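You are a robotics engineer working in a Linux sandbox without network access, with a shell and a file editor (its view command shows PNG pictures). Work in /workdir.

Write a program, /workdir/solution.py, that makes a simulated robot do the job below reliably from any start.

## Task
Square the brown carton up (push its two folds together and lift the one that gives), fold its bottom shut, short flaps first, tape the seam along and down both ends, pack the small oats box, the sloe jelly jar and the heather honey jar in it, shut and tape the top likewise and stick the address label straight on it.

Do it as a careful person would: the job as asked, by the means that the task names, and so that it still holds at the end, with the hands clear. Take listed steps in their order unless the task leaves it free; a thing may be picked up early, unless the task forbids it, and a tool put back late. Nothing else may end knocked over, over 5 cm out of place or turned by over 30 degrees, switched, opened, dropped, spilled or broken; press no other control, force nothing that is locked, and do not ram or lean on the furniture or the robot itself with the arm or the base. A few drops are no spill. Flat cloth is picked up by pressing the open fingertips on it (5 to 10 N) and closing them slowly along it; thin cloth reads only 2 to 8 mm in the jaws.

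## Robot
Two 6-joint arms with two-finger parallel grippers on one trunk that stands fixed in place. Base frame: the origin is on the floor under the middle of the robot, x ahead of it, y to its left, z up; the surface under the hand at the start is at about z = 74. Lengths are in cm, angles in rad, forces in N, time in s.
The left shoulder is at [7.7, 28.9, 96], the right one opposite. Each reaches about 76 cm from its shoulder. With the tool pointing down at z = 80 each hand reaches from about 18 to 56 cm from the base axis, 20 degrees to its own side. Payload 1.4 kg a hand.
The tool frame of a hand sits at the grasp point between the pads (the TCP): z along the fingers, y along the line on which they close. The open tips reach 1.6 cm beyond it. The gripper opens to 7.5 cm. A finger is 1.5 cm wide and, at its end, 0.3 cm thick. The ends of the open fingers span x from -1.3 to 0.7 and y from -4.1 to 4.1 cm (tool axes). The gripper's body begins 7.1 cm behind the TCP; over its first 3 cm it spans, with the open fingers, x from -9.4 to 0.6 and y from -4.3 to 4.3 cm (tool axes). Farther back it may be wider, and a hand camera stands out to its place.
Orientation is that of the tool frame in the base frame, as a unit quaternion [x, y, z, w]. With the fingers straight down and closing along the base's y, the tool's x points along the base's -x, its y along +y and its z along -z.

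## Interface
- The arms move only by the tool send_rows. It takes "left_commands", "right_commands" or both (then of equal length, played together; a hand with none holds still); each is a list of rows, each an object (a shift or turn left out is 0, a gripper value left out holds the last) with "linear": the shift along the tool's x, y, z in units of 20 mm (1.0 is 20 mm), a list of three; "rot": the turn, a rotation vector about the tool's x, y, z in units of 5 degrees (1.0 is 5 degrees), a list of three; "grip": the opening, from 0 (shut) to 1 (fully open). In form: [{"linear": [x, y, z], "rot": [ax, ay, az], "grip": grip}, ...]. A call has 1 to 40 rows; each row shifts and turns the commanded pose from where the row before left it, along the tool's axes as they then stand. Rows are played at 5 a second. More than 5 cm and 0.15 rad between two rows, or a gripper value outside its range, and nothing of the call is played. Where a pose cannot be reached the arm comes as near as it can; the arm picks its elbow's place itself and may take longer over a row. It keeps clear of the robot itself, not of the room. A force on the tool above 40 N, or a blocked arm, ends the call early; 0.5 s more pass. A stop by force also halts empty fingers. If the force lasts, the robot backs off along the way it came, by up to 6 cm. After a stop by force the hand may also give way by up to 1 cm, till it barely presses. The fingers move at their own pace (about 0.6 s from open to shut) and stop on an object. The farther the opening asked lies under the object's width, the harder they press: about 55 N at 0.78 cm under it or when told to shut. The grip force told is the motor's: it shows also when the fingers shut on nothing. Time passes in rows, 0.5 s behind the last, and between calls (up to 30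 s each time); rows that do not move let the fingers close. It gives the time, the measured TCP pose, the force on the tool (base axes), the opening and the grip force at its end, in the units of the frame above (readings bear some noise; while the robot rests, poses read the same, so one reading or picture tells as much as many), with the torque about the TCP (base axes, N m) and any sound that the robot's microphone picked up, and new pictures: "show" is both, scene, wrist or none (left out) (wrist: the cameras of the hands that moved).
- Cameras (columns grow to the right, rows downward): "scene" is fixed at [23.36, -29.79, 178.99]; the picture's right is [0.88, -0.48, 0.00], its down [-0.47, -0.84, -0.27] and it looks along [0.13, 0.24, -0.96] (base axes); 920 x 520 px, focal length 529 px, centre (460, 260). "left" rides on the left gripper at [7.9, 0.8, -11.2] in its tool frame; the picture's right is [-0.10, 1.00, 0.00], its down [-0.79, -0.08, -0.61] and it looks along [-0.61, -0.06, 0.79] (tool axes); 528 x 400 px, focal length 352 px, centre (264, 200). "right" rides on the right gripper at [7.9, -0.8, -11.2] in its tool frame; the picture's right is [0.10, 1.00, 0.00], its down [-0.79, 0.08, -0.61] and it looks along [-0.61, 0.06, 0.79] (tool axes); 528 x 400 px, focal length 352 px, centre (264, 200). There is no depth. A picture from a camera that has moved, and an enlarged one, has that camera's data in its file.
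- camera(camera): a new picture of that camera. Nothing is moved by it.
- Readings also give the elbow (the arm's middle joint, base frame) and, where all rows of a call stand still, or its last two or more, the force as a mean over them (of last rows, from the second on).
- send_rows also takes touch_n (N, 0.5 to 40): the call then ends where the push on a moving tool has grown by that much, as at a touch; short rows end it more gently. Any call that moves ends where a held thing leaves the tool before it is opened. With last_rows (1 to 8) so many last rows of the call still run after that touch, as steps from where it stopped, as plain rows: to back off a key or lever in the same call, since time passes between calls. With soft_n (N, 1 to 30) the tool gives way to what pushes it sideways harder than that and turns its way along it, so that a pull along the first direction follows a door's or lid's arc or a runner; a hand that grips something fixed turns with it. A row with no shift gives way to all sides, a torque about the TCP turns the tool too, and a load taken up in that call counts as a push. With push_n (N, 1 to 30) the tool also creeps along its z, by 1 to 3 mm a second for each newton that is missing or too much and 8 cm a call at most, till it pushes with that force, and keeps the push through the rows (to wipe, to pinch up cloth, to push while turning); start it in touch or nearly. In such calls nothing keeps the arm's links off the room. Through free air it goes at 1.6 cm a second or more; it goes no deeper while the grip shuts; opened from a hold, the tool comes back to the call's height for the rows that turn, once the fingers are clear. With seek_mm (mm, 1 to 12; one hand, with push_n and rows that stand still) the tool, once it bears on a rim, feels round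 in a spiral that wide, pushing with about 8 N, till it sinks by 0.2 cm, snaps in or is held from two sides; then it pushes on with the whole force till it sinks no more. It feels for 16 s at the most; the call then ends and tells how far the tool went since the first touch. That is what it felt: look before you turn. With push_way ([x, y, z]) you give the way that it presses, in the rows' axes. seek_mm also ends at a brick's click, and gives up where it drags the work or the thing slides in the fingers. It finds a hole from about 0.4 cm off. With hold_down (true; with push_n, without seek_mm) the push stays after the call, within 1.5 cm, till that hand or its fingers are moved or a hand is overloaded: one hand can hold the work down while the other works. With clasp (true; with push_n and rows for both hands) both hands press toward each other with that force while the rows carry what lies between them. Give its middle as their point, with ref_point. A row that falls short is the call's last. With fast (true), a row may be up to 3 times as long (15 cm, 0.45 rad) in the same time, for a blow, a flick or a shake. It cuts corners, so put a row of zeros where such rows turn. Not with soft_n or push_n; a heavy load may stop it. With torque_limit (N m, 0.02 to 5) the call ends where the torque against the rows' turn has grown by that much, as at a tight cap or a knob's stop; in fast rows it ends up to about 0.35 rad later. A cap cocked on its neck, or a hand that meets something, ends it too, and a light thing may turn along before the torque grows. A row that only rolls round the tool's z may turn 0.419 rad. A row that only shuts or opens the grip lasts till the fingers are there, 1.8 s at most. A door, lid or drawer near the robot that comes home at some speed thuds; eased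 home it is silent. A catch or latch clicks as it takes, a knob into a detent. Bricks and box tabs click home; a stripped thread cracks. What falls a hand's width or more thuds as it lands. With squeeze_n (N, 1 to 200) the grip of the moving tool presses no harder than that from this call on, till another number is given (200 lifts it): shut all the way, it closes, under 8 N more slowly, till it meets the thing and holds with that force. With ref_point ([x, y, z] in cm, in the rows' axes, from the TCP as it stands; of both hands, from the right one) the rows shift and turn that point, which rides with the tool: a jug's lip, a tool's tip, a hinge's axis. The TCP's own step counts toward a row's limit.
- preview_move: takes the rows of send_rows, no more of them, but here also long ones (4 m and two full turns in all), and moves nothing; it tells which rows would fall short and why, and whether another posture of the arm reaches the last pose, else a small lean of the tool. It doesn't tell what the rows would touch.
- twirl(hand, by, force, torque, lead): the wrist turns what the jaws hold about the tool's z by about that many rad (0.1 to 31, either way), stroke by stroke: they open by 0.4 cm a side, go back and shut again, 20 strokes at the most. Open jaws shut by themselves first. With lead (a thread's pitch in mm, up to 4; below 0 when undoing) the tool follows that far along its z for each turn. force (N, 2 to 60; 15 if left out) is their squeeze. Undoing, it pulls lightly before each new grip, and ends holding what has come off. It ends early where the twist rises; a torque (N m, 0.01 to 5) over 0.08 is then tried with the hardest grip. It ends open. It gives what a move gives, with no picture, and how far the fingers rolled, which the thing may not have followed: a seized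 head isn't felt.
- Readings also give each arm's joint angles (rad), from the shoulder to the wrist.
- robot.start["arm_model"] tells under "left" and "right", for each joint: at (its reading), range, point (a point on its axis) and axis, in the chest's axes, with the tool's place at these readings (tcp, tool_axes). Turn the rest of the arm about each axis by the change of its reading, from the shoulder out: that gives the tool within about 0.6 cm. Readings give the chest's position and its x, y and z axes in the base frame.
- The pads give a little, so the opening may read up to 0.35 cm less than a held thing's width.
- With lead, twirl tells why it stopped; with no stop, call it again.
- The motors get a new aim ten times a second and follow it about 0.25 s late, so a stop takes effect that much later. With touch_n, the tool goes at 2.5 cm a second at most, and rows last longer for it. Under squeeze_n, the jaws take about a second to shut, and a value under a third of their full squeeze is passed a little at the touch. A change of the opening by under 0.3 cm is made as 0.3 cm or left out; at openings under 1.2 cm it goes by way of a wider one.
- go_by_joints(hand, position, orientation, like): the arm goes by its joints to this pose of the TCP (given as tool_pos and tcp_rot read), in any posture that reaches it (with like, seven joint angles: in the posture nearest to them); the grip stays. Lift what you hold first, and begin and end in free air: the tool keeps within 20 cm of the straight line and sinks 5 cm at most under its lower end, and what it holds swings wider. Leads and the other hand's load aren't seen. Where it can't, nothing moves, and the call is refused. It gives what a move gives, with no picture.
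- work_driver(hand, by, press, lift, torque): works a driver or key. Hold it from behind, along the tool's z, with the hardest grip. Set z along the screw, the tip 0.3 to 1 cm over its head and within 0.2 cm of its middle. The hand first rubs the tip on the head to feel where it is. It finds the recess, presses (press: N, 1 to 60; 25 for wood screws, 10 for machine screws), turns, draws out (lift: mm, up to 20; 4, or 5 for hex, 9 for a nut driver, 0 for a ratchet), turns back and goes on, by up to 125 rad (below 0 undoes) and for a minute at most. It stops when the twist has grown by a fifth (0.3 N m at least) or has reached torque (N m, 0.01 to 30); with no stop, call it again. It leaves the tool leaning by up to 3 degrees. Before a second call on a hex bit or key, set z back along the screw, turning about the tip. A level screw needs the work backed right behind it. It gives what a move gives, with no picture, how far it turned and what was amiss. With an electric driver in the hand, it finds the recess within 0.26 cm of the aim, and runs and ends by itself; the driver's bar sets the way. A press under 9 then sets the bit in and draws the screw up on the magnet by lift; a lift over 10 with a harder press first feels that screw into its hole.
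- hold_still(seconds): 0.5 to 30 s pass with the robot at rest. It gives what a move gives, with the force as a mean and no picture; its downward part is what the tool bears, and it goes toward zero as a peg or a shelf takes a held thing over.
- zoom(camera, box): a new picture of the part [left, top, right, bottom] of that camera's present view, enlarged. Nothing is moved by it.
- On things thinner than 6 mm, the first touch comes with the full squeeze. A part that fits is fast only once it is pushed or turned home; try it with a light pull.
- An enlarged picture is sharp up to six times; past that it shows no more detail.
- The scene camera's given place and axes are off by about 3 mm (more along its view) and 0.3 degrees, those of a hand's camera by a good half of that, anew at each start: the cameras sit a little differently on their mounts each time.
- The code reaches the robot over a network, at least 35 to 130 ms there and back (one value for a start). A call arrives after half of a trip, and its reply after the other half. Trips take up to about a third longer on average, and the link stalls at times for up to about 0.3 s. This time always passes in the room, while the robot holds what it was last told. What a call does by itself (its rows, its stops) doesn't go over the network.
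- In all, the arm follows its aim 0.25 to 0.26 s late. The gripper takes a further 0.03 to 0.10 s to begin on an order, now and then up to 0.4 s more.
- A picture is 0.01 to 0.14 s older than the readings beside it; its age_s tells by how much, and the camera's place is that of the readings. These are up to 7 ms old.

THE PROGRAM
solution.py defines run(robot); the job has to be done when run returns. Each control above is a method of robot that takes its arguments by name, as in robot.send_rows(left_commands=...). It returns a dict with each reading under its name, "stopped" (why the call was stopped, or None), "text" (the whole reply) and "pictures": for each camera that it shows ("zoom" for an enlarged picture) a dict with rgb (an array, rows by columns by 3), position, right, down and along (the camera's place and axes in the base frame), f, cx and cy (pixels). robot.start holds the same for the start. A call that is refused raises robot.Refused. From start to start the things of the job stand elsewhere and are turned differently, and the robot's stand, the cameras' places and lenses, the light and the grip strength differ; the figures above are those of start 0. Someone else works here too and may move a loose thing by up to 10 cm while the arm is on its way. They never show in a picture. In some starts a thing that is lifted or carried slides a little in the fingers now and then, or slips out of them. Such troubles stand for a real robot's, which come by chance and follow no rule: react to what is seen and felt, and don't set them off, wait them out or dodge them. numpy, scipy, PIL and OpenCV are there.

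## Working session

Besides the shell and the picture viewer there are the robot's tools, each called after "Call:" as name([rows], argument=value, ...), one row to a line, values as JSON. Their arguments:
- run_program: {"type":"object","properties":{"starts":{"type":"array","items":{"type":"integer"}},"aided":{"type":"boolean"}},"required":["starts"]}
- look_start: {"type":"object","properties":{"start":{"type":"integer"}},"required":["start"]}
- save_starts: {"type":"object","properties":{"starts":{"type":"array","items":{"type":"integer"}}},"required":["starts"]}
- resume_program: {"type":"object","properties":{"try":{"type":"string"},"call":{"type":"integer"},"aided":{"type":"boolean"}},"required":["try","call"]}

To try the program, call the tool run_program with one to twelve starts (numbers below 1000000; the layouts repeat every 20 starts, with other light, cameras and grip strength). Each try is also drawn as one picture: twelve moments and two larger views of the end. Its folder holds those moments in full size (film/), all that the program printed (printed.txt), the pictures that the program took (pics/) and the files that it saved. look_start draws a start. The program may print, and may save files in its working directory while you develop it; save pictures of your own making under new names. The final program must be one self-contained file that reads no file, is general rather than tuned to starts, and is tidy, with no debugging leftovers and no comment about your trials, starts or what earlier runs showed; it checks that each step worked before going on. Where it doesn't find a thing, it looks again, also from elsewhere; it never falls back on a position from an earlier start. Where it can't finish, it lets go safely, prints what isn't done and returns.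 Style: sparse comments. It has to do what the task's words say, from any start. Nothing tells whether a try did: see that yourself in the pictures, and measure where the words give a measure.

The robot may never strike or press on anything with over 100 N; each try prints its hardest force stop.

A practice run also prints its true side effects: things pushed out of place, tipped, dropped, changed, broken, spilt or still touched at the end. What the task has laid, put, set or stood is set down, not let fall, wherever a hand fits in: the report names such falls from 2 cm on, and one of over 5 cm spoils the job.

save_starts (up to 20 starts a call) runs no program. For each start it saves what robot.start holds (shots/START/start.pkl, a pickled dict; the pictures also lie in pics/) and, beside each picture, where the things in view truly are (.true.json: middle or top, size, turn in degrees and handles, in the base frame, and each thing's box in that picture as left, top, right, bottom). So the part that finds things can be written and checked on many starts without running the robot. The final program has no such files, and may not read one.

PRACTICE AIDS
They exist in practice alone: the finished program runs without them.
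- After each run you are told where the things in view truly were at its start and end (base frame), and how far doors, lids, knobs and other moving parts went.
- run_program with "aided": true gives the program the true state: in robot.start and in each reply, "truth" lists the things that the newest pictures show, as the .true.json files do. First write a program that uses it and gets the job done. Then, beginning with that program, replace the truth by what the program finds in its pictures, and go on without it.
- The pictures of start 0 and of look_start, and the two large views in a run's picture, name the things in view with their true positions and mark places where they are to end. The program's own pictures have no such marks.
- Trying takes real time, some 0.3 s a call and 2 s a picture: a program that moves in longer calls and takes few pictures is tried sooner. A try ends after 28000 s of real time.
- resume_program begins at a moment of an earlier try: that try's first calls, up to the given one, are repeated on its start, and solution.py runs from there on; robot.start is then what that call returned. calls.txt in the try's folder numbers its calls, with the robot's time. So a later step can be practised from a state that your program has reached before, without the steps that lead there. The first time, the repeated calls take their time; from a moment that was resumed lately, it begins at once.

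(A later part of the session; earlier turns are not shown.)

```bash
cd /workdir/dev; wc -l *.py | tail -40; cat b.sh; cat s.sh; cat s_open.py
```

```text
     4 main_dev.py
     9 mk.py
    44 mock.py
    15 mont.py
    38 off.py
    36 p1.py
     8 pt2.py
    27 ptools.py
    17 rel.py
     5 res.py
     2 resume.py
   154 rig.py
    38 s1.py
    19 s2.py
    28 s3.py
    23 s4.py
     7 s5.py
    32 s6.py
   101 s_carry.py
   257 s_flaps.py
   197 s_job.py
    82 s_label.py
   260 s_look.py
    13 s_main.py
   192 s_open.py
   108 s_pack.py
   151 s_tape.py
   243 see.py
     5 t1.py
    25 t2.py
    13 t3.py
    12 t4.py
     6 t5.py
    14 t6.py
    20 t7.py
    25 t8.py
    26 t9.py
    24 tools.py
    16 v1.py
  3892 total
# b.sh UNTIL [RUN CK]
cd /workdir/dev; [ -n "$2" ] && python3 res.py $2 $3
echo -e "\ndef run(robot):\n    global PEEK; PEEK=${PEEK:-False}; TRIES.update(${TRIES:+tries=$TRIES})\n    drive(robot, $1)" > main_dev.py
cat kin.py rig.py body.py job.py see.py s_look.py s_open.py s_flaps.py s_carry.py s_tape.py s_pack.py s_label.py s_job.py dbg.py $([ -n "$2" ] && echo resume.py) ${MAIN:-main_dev.py} > ../solution.py; python3 -m py_compile ../solution.py && echo built
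# s.sh RUN : troubles in all tries of a run
for d in /workdir/runs/$1*; do echo "## $(basename $d) $(grep -c . $d/log.txt) lines, last: $(grep '^-- ck' $d/log.txt | tail -1)"; awk '/^-- ck/{k=$3; n=0} /^==/{n++; if(n>1) print k": retry " $2 " " $NF} /AMISS|FAILED|! |wide search|thud/{print k":" $0}' $d/log.txt | tr -s ' ' | sed 's/the arm would meet the robot.s body/BODY/' | cut -c1-${W:-125} | head -${N:-8}; done


# ---------------------------------------------------------------- squaring the carton up

FACING, STILTS, UPRIGHT = rad(-77), 12.6, 5.45
NOTCHES = 0.87, 1.0, 0.75
SHUT = dict.fromkeys(SIDE, 0)


def folds(flat):
    e, n = level(flat.a)
    front = flat.wall("front")[0] * [1, 1, 0] + TABLE * Z
    return front - LONG * e, front + (LONG + 2 * SHORT) * e, e, n


def swung(P, e, angle):
    """The right hand's pose once the fold that it pushes at P has swung up to this angle."""
    rise = lambda a: (2 * SHORT - min(1.5, (a - 2) / 40)) * (e * math.cos(rad(a)) + Z * math.sin(rad(a)))
    return tip(apply(P, TIP) + rise(angle) - rise(2), turn(np.cross(Z, e), rad(min(angle / 4, 12))) @ P[:3, :3])


def opening_hands(flat, blocks, edge):
    """The room and the first pose of each hand, whose fingertips have to rest on the table."""
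    A, C, e, n = folds(flat)
    lefts, rights = [], []
    for aside, s, lean in itertools.product((0, -3.3, 3.3), (-1, 1), (0.5, 0.36)):
        cost = abs(aside) / 8 + 2 * (0.5 - lean)
        L, R = (tip(p + aside * n + 0.5 * Z, axes(k * lean * e - Z, x=s * n)) for p, k in ((A - 2 * e, 1), (C + 2.5 * e, -1)))
        lefts.append((cost + max(0, edge + 2 - apply(L, TIP)[0]), [L, pose(1.5 * e) @ L, backed(L, 0, 6)]))
        rights.append((cost + max(0, edge + 2 - apply(R, TIP)[0]), [R, pose(-2.5 * e) @ swung(R, e, 55), pose(-2.5 * e) @ swung(R, e, 108)]))
    found = pick("left", lefts, blocks, opening=0.5), pick("right", rights, blocks, opening=1.5)
    return min(room - cost for room, (cost, _) in found), *(way[0] for _, (_, way) in found)


def best_place(carton, needs, effort):
    """Of the places to lay the carton, the one where the least of these measures of room is greatest."""
    here, angle, yaw = carton.wall("front")[0][:2], carton.angle, azimuth(carton.a)
    places = [(0.0, *here, yaw)]
    for x, y, k in itertools.product(np.arange(28, 58, 2.5), np.arange(-32.5, 1, 2.5), np.radians(np.arange(-108, -53, 9))):
        places.append((effort + math.dist(here, (x, y)) / 30 + abs(wrap(k - yaw)), x, y, k))
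    best = -99.0, carton
    for cost, x, y, k in sorted(places):
        room, place = 1.5, lying((x, y), k, angle) if cost else carton
        if room - cost <= best[0]:
            break
        for need in needs:
            if room - cost > best[0]:
                room = min(room, need(place))
        if room - cost > best[0]:
            best = room - cost, place
    print('   place', round(best[0], 1), best[1].wall('front')[0][:2], round(deg(azimuth(best[1].a))), best[1] is carton)  #D
    return best[1]


def laid(carton):
    return on_table((*carton.wall("front")[0][:2], azimuth(carton.a)))


def raising(carton, goal, foot, tilt, roll, slant):
    """Poses and openings of the right hand as it takes the upper flap and stands the carton up on its far end."""
    a, n = level(carton.a)
    edge = carton.wall("back")[0] + (HINGE["back"] + FLAP) * carton.u + BOARD / 2 * Z + 1 * a
    length, high = HINGE["back"] + FLAP + foot, edge[2] - TABLE
    start = edge + length * n - high * Z
    end = goal.wall("front")[0] * [1, 1, 0] + TABLE * Z + (start - carton.wall("front")[0]) @ a * goal.a
    spin, peak = wrap(azimuth(goal.a) - azimuth(a)), deg(math.atan2(length - 4, high))

    def grasp(s, up, pitch, opening, deep=4.0, off=0.0, lift=0.0):
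        a, n = level(turn(Z, s * spin) @ carton.a)
        up, pitch = rad(up), rad(pitch)
        at = start + s * (end - start) + (high * math.sin(up) - length * math.cos(up)) * n + (length * math.sin(up) + high * math.cos(up) + lift) * Z
        z, over = n * math.cos(pitch) - Z * math.sin(pitch), n * math.sin(pitch) + Z * math.cos(pitch)
        return tip(at + deep * z + (opening / 2 - off) * over, axes(z - math.tan(rad(slant)) * a, y=roll * over))
    openings = [min(OPENING, 4 * math.tan(rad(tilt * k)) + 0.9) for k in (1, 0.75, 0.5, 0.25, 0)]
    reach = [grasp(0, 0, tilt, OPENING, deep, 2.3) for deep in (-2.5, 1)]
    scoop = [grasp(0, tilt * k / 4, tilt, w) for k, w in enumerate(openings)]
    peak = max(peak, tilt + 2)
    lift = [grasp(0.1, peak, peak, 0, lift=1), grasp(1, peak, peak, 0, lift=1), grasp(1, peak + 4, peak + 2, 0, lift=-0.5),
            grasp(1, 76, 70, 0, lift=-0.5), grasp(1, 90, 80, 0, lift=-0.3)]
    return reach, scoop, lift


def raising_hand(carton, goal, foot, blocks):
    variants = []
    for tilt, roll, slant in itertools.product((45, 55), (1, -1), (0, 20, -20)):
        plan = raising(carton, goal, foot, tilt, roll, slant)
        variants.append(((tilt - 45) / 30 + abs(slant) / 60, plan[0] + plan[1][::4] + plan[3][:2], plan))
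    return pick("right", variants, blocks, opening=6.0)


class Opener(Seer):
    def fixed(self):
        return self.around(*GOODS)

    def site(self, x, y):
        """The nearest place where the carton has room to stand and turn."""
        grid = sorted(itertools.product(np.arange(self.edge + 8.5, 52, 0.5), np.arange(-30, 1, 0.5)), key=lambda p: math.dist(p, (x, y)))
        return vec(*next((p for p in grid if clearance(vec((*p, TABLE + 6, 15.5), (*p, TABLE + 20, 15.5)), self.fixed()) > 0), grid[0]))

    def lying_room(self, place, blocks):
        return min(clearance(place.cloud(), blocks), place.wall("front")[0][0] - self.edge - 6)

    def flat_spot(self, blocks, effort=0.8):
        """Where the flat carton leaves the hands room to open it."""
        return best_place(self.carton, [lambda c: self.lying_room(c, blocks) + 0.5, lambda c: opening_hands(c, blocks, self.edge)[0]], effort)

    def raising_spot(self, tube, hands):
        """Where to these hands can take the opened carton, so that it can be stood up."""
        blocks, goal = self.around(), standing(self.bench, FACING, STILTS, tube.angle)
        carrying = lambda c: min(margin(h, laid(c) @ inv(laid(tube)) @ T, blocks) for h, way in hands.items() for T in way)
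        return best_place(tube, [lambda c: self.lying_room(c, blocks), carrying, lambda c: raising_hand(c, goal, STILTS, blocks)[0]], 0.4)

    def slide(self, hand, way, press):
        """Fingertips pressed on a thing draw it along."""
        pull = 0.4 * press * (way[-1] - way[0])[:3, 3] / max(2, gap(way[0], way[-1])[0])
        self.go(hand, [backed(way[0], 0, 1), pushing(hand, way[0], -press * Z)], speed=4)
        self.go(hand, [pushing(hand, T, pull - press * Z) for T in way], speed=7)
        self.shift(hand, np.clip(self.miss(hand, way[-1]), -2, 2) * [1, 1, 0], speed=7)
        self.go(hand, [pushing(hand, self.at(hand), -2 * Z), ease(hand, backed(self.at(hand), 0, 5))], speed=8)

    def drag(self, goal):
        places = [blend(laid(self.carton), laid(goal), s) for s in np.linspace(0, 1, 5)]
        variants = [(math.hypot(along - 7.5, aside) / 6 + abs(tilt) / 60, [T @ tip((along, aside, 1), turn(Z, rad(k)) @ turn(Y, rad(tilt)) @ DOWN) for T in places])
                    for along in (7.5, 4, 11) for aside in (0, -3.5, 3.5) for k in range(0, 360, 45) for tilt in (0, 15, -15, -30, -42)]
        room, (_, way) = pick("right", variants, self.around(), enough=4, opening=OPENING)
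        print('   drag', round(room, 1))  #D
        self.park("left")
        self.approach(right=backed(way[0], 0, 4), grips={"right": OPENING})
        self.slide("right", way, 8)
        self.carton = goal
        self.park()
        self.look(loose=3.0, bend=0.01)

    def push_open(self, notch):
        """On each hand one fingertip rests on the table, which sets the other one's corner at the height of the notch in its fold.
        Both push, and the right one lifts."""
        A, C, e, n = folds(self.carton)
        _, L, R = opening_hands(self.carton, self.around(), self.edge)
        gauge = lambda T, height: height / abs(T[2, 1]) - 0.65
        self.approach(left=backed(L, 0, 5), right=backed(R, 0, 5), grips={"left": gauge(L, 0.35), "right": gauge(R, notch)}, squeeze_n=200)
        self.move(left=[backed(L, 0, 0.8), pushing("left", backed(L, 0, -0.3), -4 * Z)], right=[backed(R, 0, 0.8), pushing("right", backed(R, 0, -0.3), -4 * Z)], speed=4)
        along = lambda hand: apply(self.at(hand), TIP) @ e
        span = lambda: along("right") - along("left")
        L, R = (pose(way * e + (self.at(h)[2, 3] - T[2, 3]) * Z) @ T for h, T, way in (("left", L, 1.5), ("right", R, -2.2)))
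        show(self, 'table')  #D
        for force in (3, 7):
            self.move(left=pushing("left", L, force * e - (3 + force) * Z), right=pushing("right", R, -force * e - 4 * Z), speed=5)
            L, R = (pose((along(h) - apply(T, TIP) @ e) * e) @ T for h, T in (("left", L), ("right", R)))
            print('   touch', round(span(), 1), apply(self.at('right'), TIP), apply(self.at('left'), TIP))  #D
        before = span()

        def press(steps, moves=None):
            line = lambda a: unit(2 * LONG * e + 2 * SHORT * (e * math.cos(rad(a)) + Z * math.sin(rad(a))))
            steps = list(zip(steps, moves or [np.eye(4)] * len(steps)))
            self.move(left=[pushing("left", D @ L, D[:3, :3] @ (F * e - (F - 1 if F < 5 else 4 + 0.6 * F) * Z)) for (a, F), D in steps], speed=7,
                      right=[pushing("right", D @ swung(R, e, a), -F * D[:3, :3] @ line(a)) for (a, F), D in steps])
            print('   open', round(before - span(), 1), apply(self.at('right'), TIP), apply(self.at('left'), TIP))  #D
        press([(0, 11), (4, 14), (10, 21), (18, 14), (28, 9), (42, 6)])
        tube, moved = lying(apply(L, TIP) + (LONG + 0.5) * e + ((A - apply(L, TIP)) @ n) * n, azimuth(e), rad(42)), np.eye(4)
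        if 1.2 < before - span() < 8 and self.at("right")[2, 3] > R[2, 3] + 5:
            press([(68, 4), (90, 3), (108, 3)])
            goal = self.raising_spot(tube, {"left": [L, backed(L, 3, 3)], "right": [swung(R, e, 108)]})
            moves = [blend(laid(tube), laid(goal), s) @ inv(laid(tube)) for s in np.linspace(0, 1, 6)]
            if goal is not tube:
                press([(105, 3.2)] * 6, moves)
            tube, moved = goal, moves[-1]
        P, e = self.at("right"), tube.a
        self.move(left=[moved @ backed(L, 1, 1.5), moved @ backed(L, 3, 5)], right=[ease("right", pose(d * e + up * Z) @ P) for d, up in ((7, 2.5), (15, 3))], speed=10)
        self.carton = tube
        self.park()
        self.look(*(lying(tube.wall("front")[0], azimuth(e), rad(a)) for a in (42, 20, 2, 65)), loose=3.0, shear=0.2, bend=0.02)

    def stand_up(self, goal, foot):
        """The jaws close lightly while the flap turns into line with them, or the carton would slide away."""
        before = self.carton
        room, (_, _, (reach, scoop, lift)) = raising_hand(before, goal, foot, self.around())
        print('   stand room', round(room, 1))  #D
        self.approach(right=reach[0], grips={"right": OPENING})
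        self.go("right", [reach[1], scoop[0]], speed=8)
        if PEEK: self.peek()  #D
        self.jaws("right", 0, squeeze_n=6)
        self.go("right", scoop[1:], speed=5)
        self.jaws("right", 0, squeeze_n=25)
        show(self, 'pinch', ('right',))  #D
        self.go("right", [ease("right", T) for T in lift], speed=8)
        self.carton = goal
        self.let_go("right", opening=5)
        self.park("right")

    def let_go(self, *hands, opening=3.0):
        self.play({h: [self.at(h)] * 2 for h in hands}, dict.fromkeys(hands, opening))
        self.move(**{h: ease(h, backed(self.aim[h], 4.5)) for h in hands}, speed=10)
```

```bash
cd /workdir/dev; sed -i 's/plan\[3\]\[:2\]/plan[2][:2]/' s_open.py; cat kin.py rig.py body.py job.py
```

```text
import itertools
import math
import numpy as np
import cv2
from scipy.ndimage import correlate1d, map_coordinates
from scipy.optimize import least_squares
from scipy.spatial.transform import Rotation

TABLE = 74.0
X, Y, Z = np.eye(3)
rad, deg = math.radians, math.degrees


def vec(*a):
    return np.array(a, float)


def unit(v):
    v = np.asarray(v, float)
    return v / np.linalg.norm(v)


def wrap(a, period=2 * math.pi):
    return (a + period / 2) % period - period / 2


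def turn(axis, angle):
    return Rotation.from_rotvec(unit(axis) * angle).as_matrix()


def rotvec(R):
    return Rotation.from_matrix(R).as_rotvec()


def pose(p=(0, 0, 0), R=np.eye(3)):
    T = np.eye(4)
    T[:3, :3], T[:3, 3] = R, p
    return T


def inv(T):
    return pose(-T[:3, :3].T @ T[:3, 3], T[:3, :3].T)


def apply(T, p):
    return np.asarray(p, float) @ T[:3, :3].T + T[:3, 3]


def axes(z, x=None, y=None):
    """Tool orientation with the fingers along z and its x (or y) as near as can be to the given one."""
    z = unit(z)
    x = unit(np.cross(y, z)) if x is None else unit(np.asarray(x, float) - z * np.dot(x, z))
    return np.column_stack([x, np.cross(z, x), z])


def blend(A, B, s):
    R = A[:3, :3] @ Rotation.from_rotvec(s * rotvec(A[:3, :3].T @ B[:3, :3])).as_matrix()
    return pose(A[:3, 3] + s * (B[:3, 3] - A[:3, 3]), R)


def gap(A, B):
    return np.linalg.norm(A[:3, 3] - B[:3, 3]), np.linalg.norm(rotvec(A[:3, :3].T @ B[:3, :3]))


# ---------------------------------------------------------------- arm kinematics

UPPER, FORE, BEND, LINK, HAND, OFFSET = 26.4, 25.22, 0.2402, 7.39, 16.68, 4.4
LOW = vec(-2.58, -1.535, 0.035, -1.535, 0.035, -2.059)
HIGH = vec(3.02, 2.059, 3.054, 1.535, 3.106, 2.059)
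TIP = vec(-0.2, 0, 1.6)
SIDE = {"left": 1.0, "right": -1.0}
AS_READ = np.zeros(9)
SKEW = dict.fromkeys(SIDE, AS_READ)  # how far each arm's six joints and its foot lie off their readings


def chain(hand, q, skew=None):
    """Tool pose and the places of shoulder, elbow, wrist and wrist motor for joint readings q."""
    s, skew = SIDE[hand], SKEW[hand] if skew is None else skew
    q = q + skew[:6]
    out = vec(math.cos(q[0]), -s * math.sin(q[0]), 0)
    side = np.cross(Z, out)
    lean = lambda a: math.sin(a) * out + math.cos(a) * Z
    shoulder = vec(6, 30 * s, 96) + skew[6:] + 2 * out
    elbow = shoulder + UPPER * lean(q[1])
    wrist = elbow + FORE * lean(q[1] + q[2] - BEND)
    d = lean(q[1] + q[2] + q[3])
    joint = wrist + LINK * d
    x0 = np.cross(side, d)
    z = math.sin(q[4]) * d - s * math.cos(q[4]) * side
    x = math.cos(q[5]) * x0 - s * math.sin(q[5]) * np.cross(z, x0)
    return pose(joint + HAND * z + OFFSET * x, np.column_stack([x, np.cross(z, x), z])), (shoulder, elbow, wrist, joint - 4.8 * x0)


def solve(hand, T, skew=None):
    """Joint readings for a tool pose and the least room to any limit (below 0: out of reach)."""
    s, skew = SIDE[hand], SKEW[hand] if skew is None else skew
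    x, z = T[:3, 0], T[:3, 2]
    joint = T[:3, 3] - OFFSET * x - HAND * z - vec(6, 30 * s, 96) - skew[6:]
    a = math.atan2(joint[1], joint[0])
    out = vec(math.cos(a), math.sin(a), 0)
    side = vec(-out[1], out[0], 0)
    pitch = wrap(math.atan2(z @ out, z[2]) - 2.4) + 2.4
    d = math.sin(pitch) * out + math.cos(pitch) * Z
    r, h = joint @ out - 2 - LINK * math.sin(pitch), joint[2] - LINK * math.cos(pitch)
    reach = math.hypot(r, h)
    inner = math.acos(max(-1, min(1, (reach ** 2 - UPPER ** 2 - FORE ** 2) / (2 * UPPER * FORE))))
    q1 = wrap(math.atan2(r, h) - 1) + 1 - math.atan2(FORE * math.sin(inner), UPPER + FORE * math.cos(inner))
    x0 = np.cross(side, d)
    q = vec(-s * a, q1, inner + BEND, pitch - q1 - inner - BEND, math.atan2(z @ d, -s * (z @ side)),
            math.atan2(-s * (x @ np.cross(z, x0)), x @ x0)) - skew[:6]
    room = min((q - LOW).min(), (HIGH - q).min(), (UPPER + FORE - 0.5 - reach) / 10)
    return q, room


def as_read(hand, T):
    return chain(hand, solve(hand, T)[0], AS_READ)[0]


def as_true(hand, T):
    return chain(hand, solve(hand, T, AS_READ)[0])[0]


def ease(hand, T, at=TIP, spare=0.06):
    """The pose nearest to T that the arm can take, with the tool's point `at` left in place."""
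    q, room = solve(hand, T)
    if room >= spare:
        return T
    low, high = LOW + spare, HIGH - spare
    low[2] = 0.62

    def miss(q):
        A = chain(hand, q)[0]
        return np.r_[apply(A, at) - apply(T, at), 0.5 * rotvec(A[:3, :3].T @ T[:3, :3])]
    return chain(hand, least_squares(miss, np.clip(q, low + 1e-3, high - 1e-3), bounds=(low, high)).x)[0]


# ---------------------------------------------------------------- motion

DOWN = axes(-Z, x=-X)
OPENING = 7.5


class Failed(Exception):
    """The job can't be finished."""


class Amiss(Exception):
    """A step went wrong and may be tried anew."""


class Rig:
    """Keeps both arms' commanded poses and turns waypoints into rows."""

    def __init__(self, robot):
        self.robot, self.last = robot, robot.start
        SKEW.update(dict.fromkeys(SIDE, AS_READ))
        self.aim = {h: self.at(h) for h in SIDE}

    def reading(self, hand):
        return pose(self.last[hand + "_tool_pos"], Rotation.from_quat(self.last[hand + "_tcp_rot"]).as_matrix())

    def at(self, hand):
        return as_true(hand, self.reading(hand))

    def force(self, hand):  #D
        return vec(*self.last[hand + "_contact_force"])  #D

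    def miss(self, hand, goal):
        """The way from the fingertips to where they would be in this pose."""
        return apply(goal, TIP) - apply(self.at(hand), TIP)

    def width(self, hand):
        return self.last[hand + "_width"]

    def play(self, paths, grips=None, **options):
        """Plays one pose a row for each hand. Tells whether all were within reach."""
        n = max(len(p) for p in paths.values())
        paths = {h: [self.aim[h]] + [ease(h, T, spare=0.015) for T in list(p) + [p[-1]] * (n - len(p))] for h, p in paths.items()}
        paths = {h: [as_read(h, T) for T in p] for h, p in paths.items()}
        parts = [max(math.ceil(max(np.divide(gap(p[i], p[i + 1]), (4.95, 0.149))) + 1e-9) for p in paths.values()) for i in range(n)]
        source = [i for i, m in enumerate(parts) for _ in range(m)]
        paths = {h: p[:1] + [blend(p[i], p[i + 1], (k + 1) / m) for i, m in enumerate(parts) for k in range(m)] for h, p in paths.items()}
        n = len(source)
        for first in range(0, n, 40):
            call = {}
            for h, path in paths.items():
                rows = []
                for i in range(first, min(first + 40, n)):
                    step = inv(path[i]) @ path[i + 1]
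                    row = {"linear": (step[:3, 3] / 2).tolist(), "rot": (rotvec(step[:3, :3]) / rad(5)).tolist()}
                    if grips and grips.get(h) is not None:
                        g = grips[h][min(source[i], len(grips[h]) - 1)] if np.ndim(grips[h]) else grips[h]
                        row["grip"] = float(np.clip(g / OPENING, 0, 1))
                    rows.append(row)
                call[h + "_commands"] = rows
            self.last = self.robot.send_rows(**call, **options)
            stop = self.last["stopped"] or ("out of reach" if "out of reach" in self.last["text"] else None)
            for h, path in paths.items():
                part = path[first:first + 41]
                self.aim[h] = as_true(h, self.nearest(h, part) if stop else part[-1])
            if "commanded pose is now the measured one" in self.last["text"]:
                self.aim = {h: self.at(h) for h in SIDE}
            if stop: print('   ! stop', self.last['time'], str(stop)[:110], [l[:150] for l in self.last['text'].split('\n') if 'reach' in l or 'leant' in l][:1])  #D
            if 'heard' in self.last['text']: print('   ~', [l for l in self.last['text'].split('\n') if 'heard' in l])  #D
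            if self.last["stopped"]:
                raise Amiss(self.last["stopped"])
            if stop:
                return False
        return True

    def nearest(self, hand, path):
        here = self.reading(hand)
        fine = [blend(a, b, s) for a, b in zip(path, path[1:]) for s in np.linspace(0, 1, 11)]
        return min(fine, key=lambda T: gap(T, here)[0] + 5 * gap(T, here)[1])

    def move(self, left=None, right=None, speed=15.0, spin=0.6, grips=None, rest=0, **options):
        """Straight moves through waypoints; with both hands, their legs are played together."""
        ways = {h: [w] if np.ndim(w) == 2 else list(w) for h, w in (("left", left), ("right", right)) if w is not None}
        legs = max(len(w) for w in ways.values())
        paths, at = {h: [] for h in ways}, dict(self.aim)
        for k in range(legs):
            to = {h: w[min(k, len(w) - 1)] for h, w in ways.items()}
            n = max(max(gap(at[h], to[h])[0] / min(speed / 5, 4.9), gap(at[h], to[h])[1] / min(spin / 5, 0.147)) for h in ways)
            n = max(1, math.ceil(n - 1e-6))
            for h in ways:
                paths[h] += [blend(at[h], to[h], (i + 1) / n) for i in range(n)]
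            at.update(to)
        for h in paths:
            paths[h] += [paths[h][-1]] * rest
        return self.play(paths, grips, **options)

    def go(self, hand, way, grip=None, **options):
        return self.move(**{hand: way}, grips={hand: grip}, **options)

    def by_joints(self, hand, way, speed):
        """Rows that follow the joints' straight way through the waypoints."""
        qs = [np.clip(solve(hand, T)[0], LOW, HIGH) for T in way]
        fine = [blend(way[0], chain(hand, qs[0])[0], s) for s in np.linspace(0, 1, 21)]
        fine += [chain(hand, a + (b - a) * s)[0] for a, b in zip(qs, qs[1:]) for s in np.linspace(0, 1, 101)]
        path, at = [], way[0]
        for T, after in zip(fine, fine[1:]):
            d, a = gap(at, after)
            if d > speed / 5 or a > 0.14:
                path.append(T)
                at = T
        return path + [fine[-1]]

    def jaws(self, hand, opening, **options):
        return self.play({hand: [self.aim[hand]] * 2}, {hand: opening}, **options)

    def shift(self, hand, by, **options):
        return self.go(hand, pose(by) @ self.aim[hand], **options)

    def settle(self, hand, goal, tries=2, within=0.2):
        """Takes up the lag of the soft joints."""
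        for _ in range(tries):
            here = self.at(hand)
            d, a = gap(here, goal)
            if d < within and a < 0.02:
                break
            aim = self.aim[hand]
            self.go(hand, pose(aim[:3, 3] + goal[:3, 3] - here[:3, 3], goal[:3, :3] @ here[:3, :3].T @ aim[:3, :3]))

    def picture(self, camera, box=None):
        if box is None:
            return self.robot.camera(camera=camera)["pictures"][camera]
        return self.robot.zoom(camera=camera, box=[int(round(b)) for b in box])["pictures"]["zoom"]


def project(pic, p):
    d = np.asarray(p, float) - pic["position"]
    depth = d @ pic["along"]
    return np.stack([pic["cx"] + pic["f"] * (d @ pic["right"]) / depth, pic["cy"] + pic["f"] * (d @ pic["down"]) / depth], -1)


def ray(pic, uv):
    uv = np.asarray(uv, float)
    return (pic["along"] + (uv[..., :1] - pic["cx"]) / pic["f"] * pic["right"] + (uv[..., 1:] - pic["cy"]) / pic["f"] * pic["down"])


def on_level(pic, uv, z):
    d = ray(pic, uv)
    return pic["position"] + d * (z - pic["position"][2]) / d[..., 2:]


def mount(hand):
    s = SIDE[hand]
    return vec(7.9, 0.8 * s, -11.2), axes(vec(-0.61, -0.06 * s, 0.79), x=vec(-0.10 * s, 1, 0))


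STIFF = vec(80, 80, 80, 10, 10, 10)
YIELD = 8.2  # an arm that lies much farther off its aim counts as blocked


def tip(p, R, at=TIP):
    """Tool pose that has its point `at` on p."""
    return pose(np.asarray(p, float) - R @ at, R)


def pushing(hand, T, *loads):
    """The aim that brings the soft arm to T while it exerts these (force, tool point) loads."""
    q = solve(hand, T)[0]
    here, near = chain(hand, q)[0], [chain(hand, q + 1e-4 * d)[0] for d in np.eye(6)]
    torque = np.zeros(6)
    for load in loads:
        force, at = load if isinstance(load, tuple) else (load, TIP)
        torque += [(apply(N, at) - apply(here, at)) @ force / 1e-2 for N in near]
    bent = lambda share: chain(hand, np.clip(q + share * torque / STIFF, LOW + 0.02, HIGH - 0.02))[0]
    return bent(YIELD / max(YIELD, gap(here, bent(1))[0]))


# ---------------------------------------------------------------- room to move

FINGER = vec((-0.3, 0.15, 1.2, 0.4), (-0.3, 0.3, 0.0, 0.6), (-1.8, 0.3, -0.4, 0.6), (-0.2, 0.6, -1.8, 0.8), (-2.2, 0.6, -2.2, 0.8),
             (-4.2, 0.7, -2.4, 0.8), (-0.6, 1.2, -4.0, 1.2), (-3.4, 1.2, -4.4, 1.2), (-6.2, 1.2, -4.2, 1.2),
             (-0.9, 1.6, -6.0, 1.6), (-4.4, 1.6, -6.0, 1.6), (-7.9, 1.6, -6.0, 1.6))
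PALM = vec(*[(x, y, -7.9, 1.3) for x in (-8.4, -4.4, -0.4) for y in (-3.3, 0, 3.3)],
           *[(-4.4, 0, z, 3.0) for z in (-10.5, -13.5, -16.7)], (1.5, 0, -12.5, 1.5), (5, 0, -13, 1.5), (8.6, 0, -12.1, 2.2))
TIPS, LINKS = 10, 15


def balls(hand, T, opening=0.0, load=(), joints=None):
    """Rows of centre and radius: the fingertips first, then the hand, what it holds, and the arm."""
    one = FINGER + vec(0, opening / 2, 0, 0)
    local = np.vstack([np.stack([one, one * vec(1, -1, 1, 1)], 1).reshape(-1, 4), PALM, np.reshape(load, (-1, 4))])
    shoulder, elbow, wrist, motor = joints or chain(hand, solve(hand, T)[0])[1]
    arm = np.vstack([motor, (wrist + apply(T, (-OFFSET, 0, -HAND))) / 2, np.linspace(wrist, elbow, 6), np.linspace(elbow, shoulder, 7)])
    return np.column_stack([np.vstack([apply(T, local[:, :3]), arm]), np.r_[local[:, 3], [3.6] * 8, [4.1] * 6, 5.5]])


def block(T, size, rounding=0.0):
    return inv(T), np.asarray(size, float) / 2 - rounding, rounding


def clearance(cloud, blocks):
    least = 99.0
    for back, half, rounding in blocks:
        d = np.abs(apply(back, cloud[:, :3])) - half
        least = min(least, (np.linalg.norm(np.maximum(d, 0), axis=1) + np.minimum(d.max(1), 0) - cloud[:, 3]).min() - rounding)
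    return least


def apart(one, other):
    return (np.linalg.norm(one[:, None, :3] - other[:, :3], axis=2) - one[:, None, 3] - other[:, 3]).min()


def between(one, other):
    """Room between the two arms, whose links the robot keeps farther apart than its hands."""
    return apart(*(cloud + np.outer(cloud[:, 3] > 3.5, (0, 0, 0, 0.9)) for cloud in (one, other))) - 1.0


BODY = pose((-4, 0, 55.4)), vec(40, 80, 60)
STAND, MAST = block(pose((-4, 0, 56.5)), (41.6, 87.2, 60)), block(pose((-3, 0, 120)), (22, 26, 80))


def margin(hand, T, blocks=(), opening=0.0, load=(), worked=(), other=None):
    """Least room in cm to the joints' ends, the robot, the table and the blocks; the fingertips may touch `worked`."""
    q, room = solve(hand, T)
    if room < -0.02:
        return 30 * room
    joints = chain(hand, q)[1]
    cloud = balls(hand, T, opening, load, joints)
    return min(30 * room, clearance(cloud[:-7], [STAND, MAST, *blocks]), apart(cloud[:-12], cloud[-7:]),
               1.0 + (cloud[TIPS:, 2] - cloud[TIPS:, 3]).min() - TABLE, 1.0 + clearance(cloud[TIPS:], worked),
               99 if other is None else between(cloud, other))


# ---------------------------------------------------------------- the carton

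LONG, SHORT, BOARD, FLAP = 11.0, 7.5, 0.35, 7.5
HINGE = {"front": 5.08, "back": 5.08, "left": 4.62, "right": 4.62}


class Carton:
    """Its frame has x along the front wall, y from there inward and z toward the end that is worked on."""

    def __init__(self, T, angle=math.pi / 2, flaps=None, lower=None):
        self.T, self.angle = T, angle
        self.flaps = dict(flaps or dict.fromkeys(HINGE, 0.0))
        self.lower = dict(lower or dict.fromkeys(HINGE, 0.0))
        self.a, self.b, self.u, self.o = T[:3].T

    def but(self, T=None, angle=None, **flaps):
        return Carton(self.T if T is None else T, self.angle if angle is None else angle, {**self.flaps, **flaps}, self.lower)

    def wall(self, name):
        """Middle of the wall's inner face, the way along it, its inward normal and half its length."""
        s = self.a * math.cos(self.angle) + self.b * math.sin(self.angle)
        m = np.cross(s, self.u)
        return {"front": (self.o - SHORT * s, self.a, self.b, LONG), "back": (self.o + SHORT * s, self.a, -self.b, LONG),
                "left": (self.o - LONG * self.a, s, m, SHORT), "right": (self.o + LONG * self.a, s, -m, SHORT)}[name]

    def panels(self):
        """Frame (x along, y toward the free edge, z outward) and size of each wall and flap."""
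        found = {}
        for name, h in HINGE.items():
            middle, along, inward, half = self.wall(name)
            parts = {name: (middle, self.u, -inward, 2 * h)}
            for key, up, f in ((name + " flap", self.u, self.flaps[name]), (name + " lower", -self.u, self.lower[name])):
                way = up * math.cos(f) + inward * math.sin(f)
                parts[key] = middle + h * up + FLAP / 2 * way, way, up * math.sin(f) - inward * math.cos(f), FLAP
            for key, (p, way, out, width) in parts.items():
                found[key] = pose(p + BOARD / 2 * out, np.column_stack([along, way, out])), vec(2 * half, width, BOARD)
        return found

    def blocks(self, *skip):
        return [block(*panel) for name, panel in self.panels().items() if name not in skip]

    def cloud(self):
        grid = vec(*[(x, y, 0) for x in np.linspace(-0.5, 0.5, 6) for y in (-0.5, 0, 0.5)])
        points = np.vstack([apply(T, grid * size) for T, size in self.panels().values()])
        return np.column_stack([points, np.full(len(points), 0.2)])


def level(way):
    way = unit(np.asarray(way) * [1, 1, 0])
    return way, np.cross(Z, way)


def heading(angle):
    return vec(math.cos(angle), math.sin(angle), 0)


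def azimuth(way):
    return math.atan2(way[1], way[0])


def lying(front, yaw, angle):
    """The carton on its front wall, whose middle is over this spot, with its bottom toward the robot."""
    a, n = level(heading(yaw))
    o = vec(front[0], front[1], TABLE + BOARD) + SHORT * (a * math.cos(angle) + Z * math.sin(angle))
    return Carton(pose(o, np.column_stack([a, Z, -n])), angle)


def standing(spot, yaw, height, angle=math.pi / 2):
    return Carton(pose((spot[0], spot[1], TABLE + height), turn(Z, yaw)), angle)


# ---------------------------------------------------------------- getting about

OTHER = {"left": "right", "right": "left"}


def joint_path(hand, way, step=3.0):
    qs = [np.clip(solve(hand, T)[0], LOW, HIGH) for T in way]
    path = [chain(hand, qs[0])[0]]
    for a, b in zip(qs, qs[1:]):
        n = max(1, math.ceil(np.abs(b - a) @ (30, 30, 22, 14, 10, 7) / step))
        path += [chain(hand, a + (b - a) * (i + 1) / n)[0] for i in range(n)]
    return path


def backed(T, by, up=0.0):
    return pose(T[:3, 3] - by * T[:3, 2] + up * Z, T[:3, :3])


def pick(hand, variants, blocks, enough=2.0, **how):
    """Of (cost, poses, ...) variants, the one with the best of room and cost, after its room."""
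    best = -99.0, -99.0, variants[0]
    for variant in sorted(variants, key=lambda v: v[0]):
        room = enough
        for T in variant[1]:
            if room - variant[0] <= best[0]:
                break
            room = min(room, margin(hand, T, blocks, **how))
        if room - variant[0] > best[0]:
            best = room - variant[0], room, variant
    return best[1:]


class Mover(Rig):
    """Finds ways for the hands round what stands on the table."""

    def __init__(self, robot):
        super().__init__(robot)
        self.things, self.carton, self.held = {}, None, dict.fromkeys(SIDE)
        self.load, self.weight = {h: () for h in SIDE}, {h: () for h in SIDE}

    def around(self, *skip):
        return [b for name, parts in self.things.items() if name not in skip for b in parts]

    def cloud(self, hand, T=None):
        return balls(hand, self.at(hand) if T is None else T, self.width(hand), self.load[hand])

    def bearing(self, hand, T, *loads):
        return pushing(hand, T, *self.weight[hand], *loads) if self.weight[hand] or loads else T

    def route(self, hand, goal, opening, other):
        start, blocks = self.at(hand), self.around() + (self.carton.blocks() if self.carton else [])
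        room = lambda T: margin(hand, T, blocks, opening, self.load[hand], other=other)
        ends = room(start), room(goal)

        def lack(way, worst):
            most = -9.0
            for T in joint_path(hand, [start] + way)[1:-1]:
                far = [gap(T, E)[0] + 6 * gap(T, E)[1] for E in (start, goal)]
                most = max(most, min(2.0, *(e - 0.3 + 0.25 * d for e, d in zip(ends, far))) - room(T))
                if most >= worst:
                    break
            return most

        def ways():
            yield [goal]
            off = lambda T, back, up: ease(hand, backed(T, back, up), spare=0.1)
            steps = (3, 3), (0, 6), (7, 0), (6, 8), (0, 14), (8, 18)
            for one, two in sorted(((p, q) for p in steps for q in steps), key=lambda pq: sum(pq[0] + pq[1])):
                yield [off(start, *one), off(goal, *two), goal]
            luck = np.random.default_rng(0)
            for _ in range(120):
                q = (solve(hand, start)[0] + solve(hand, goal)[0]) / 2 + luck.normal(0, 0.4, 6) - vec(0.1, 0.3, 0, 0, 0, 0)
                one, two = (steps[i] for i in luck.integers(0, 4, 2))
                yield [off(start, *one), chain(hand, np.clip(q, LOW + 0.15, HIGH - 0.15))[0], off(goal, *two), goal]
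        best = 99.0, None
        for way in ways():
            short = lack(way, best[0])
            if short < best[0]:
                best = short, way
            if short <= 0:
                break
        return best

    def travel(self, left=None, right=None, grips=None, speed=24.0, tries=2, **options):
        """Takes one hand or both through free air."""
        goals = {h: T for h, T in (("left", left), ("right", right)) if T is not None}
        grips = grips or {}
        wide = {h: max(self.width(h), grips.get(h) or 0) for h in goals}
        plans = []
        for order in [list(goals), list(goals)[::-1]][:len(goals)]:
            at, plan = {h: self.at(h) for h in SIDE}, {}
            for h in order:
                plan[h] = self.route(h, goals[h], wide[h], self.cloud(OTHER[h], at[OTHER[h]]))
                at[h] = goals[h]
            plans.append((max(short for short, _ in plan.values()), {h: way for h, (_, way) in plan.items()}))
            if plans[-1][0] <= 0:
                break
        short, ways = min(plans, key=lambda p: p[0])
        if short > 0: print('   ! tight way', round(short,1), *[(h,min((why(h,T,self.around()+(self.carton.blocks() if self.carton else []),wide[h],self.load[h],other=self.cloud(OTHER[h])) for T in joint_path(h,[self.at(h)]+w)),key=lambda t:float(t.split(':')[1]))) for h,w in ways.items()])  #D
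        paths = {h: self.by_joints(h, [self.at(h)] + way, speed) for h, way in ways.items()}
        together = len(paths) == 2 and all(
            between(*(self.cloud(h, p[min(i, len(p) - 1)]) for h, p in paths.items())) > 1.5 for i in range(max(map(len, paths.values()))))
        for part in [paths] if together else [{h: p} for h, p in paths.items()]:
            if not self.play({h: [self.bearing(h, T) for T in p] for h, p in part.items()}, grips, **options):
                if tries == 1:
                    raise Amiss("a way was out of reach")
                return self.travel(left, right, grips, speed, tries - 1, **options)

    def rise(self, by=6.0, hands=SIDE):
        self.move(**{h: self.bearing(h, ease(h, backed(self.at(h), 0, by))) for h in hands}, speed=10)
```

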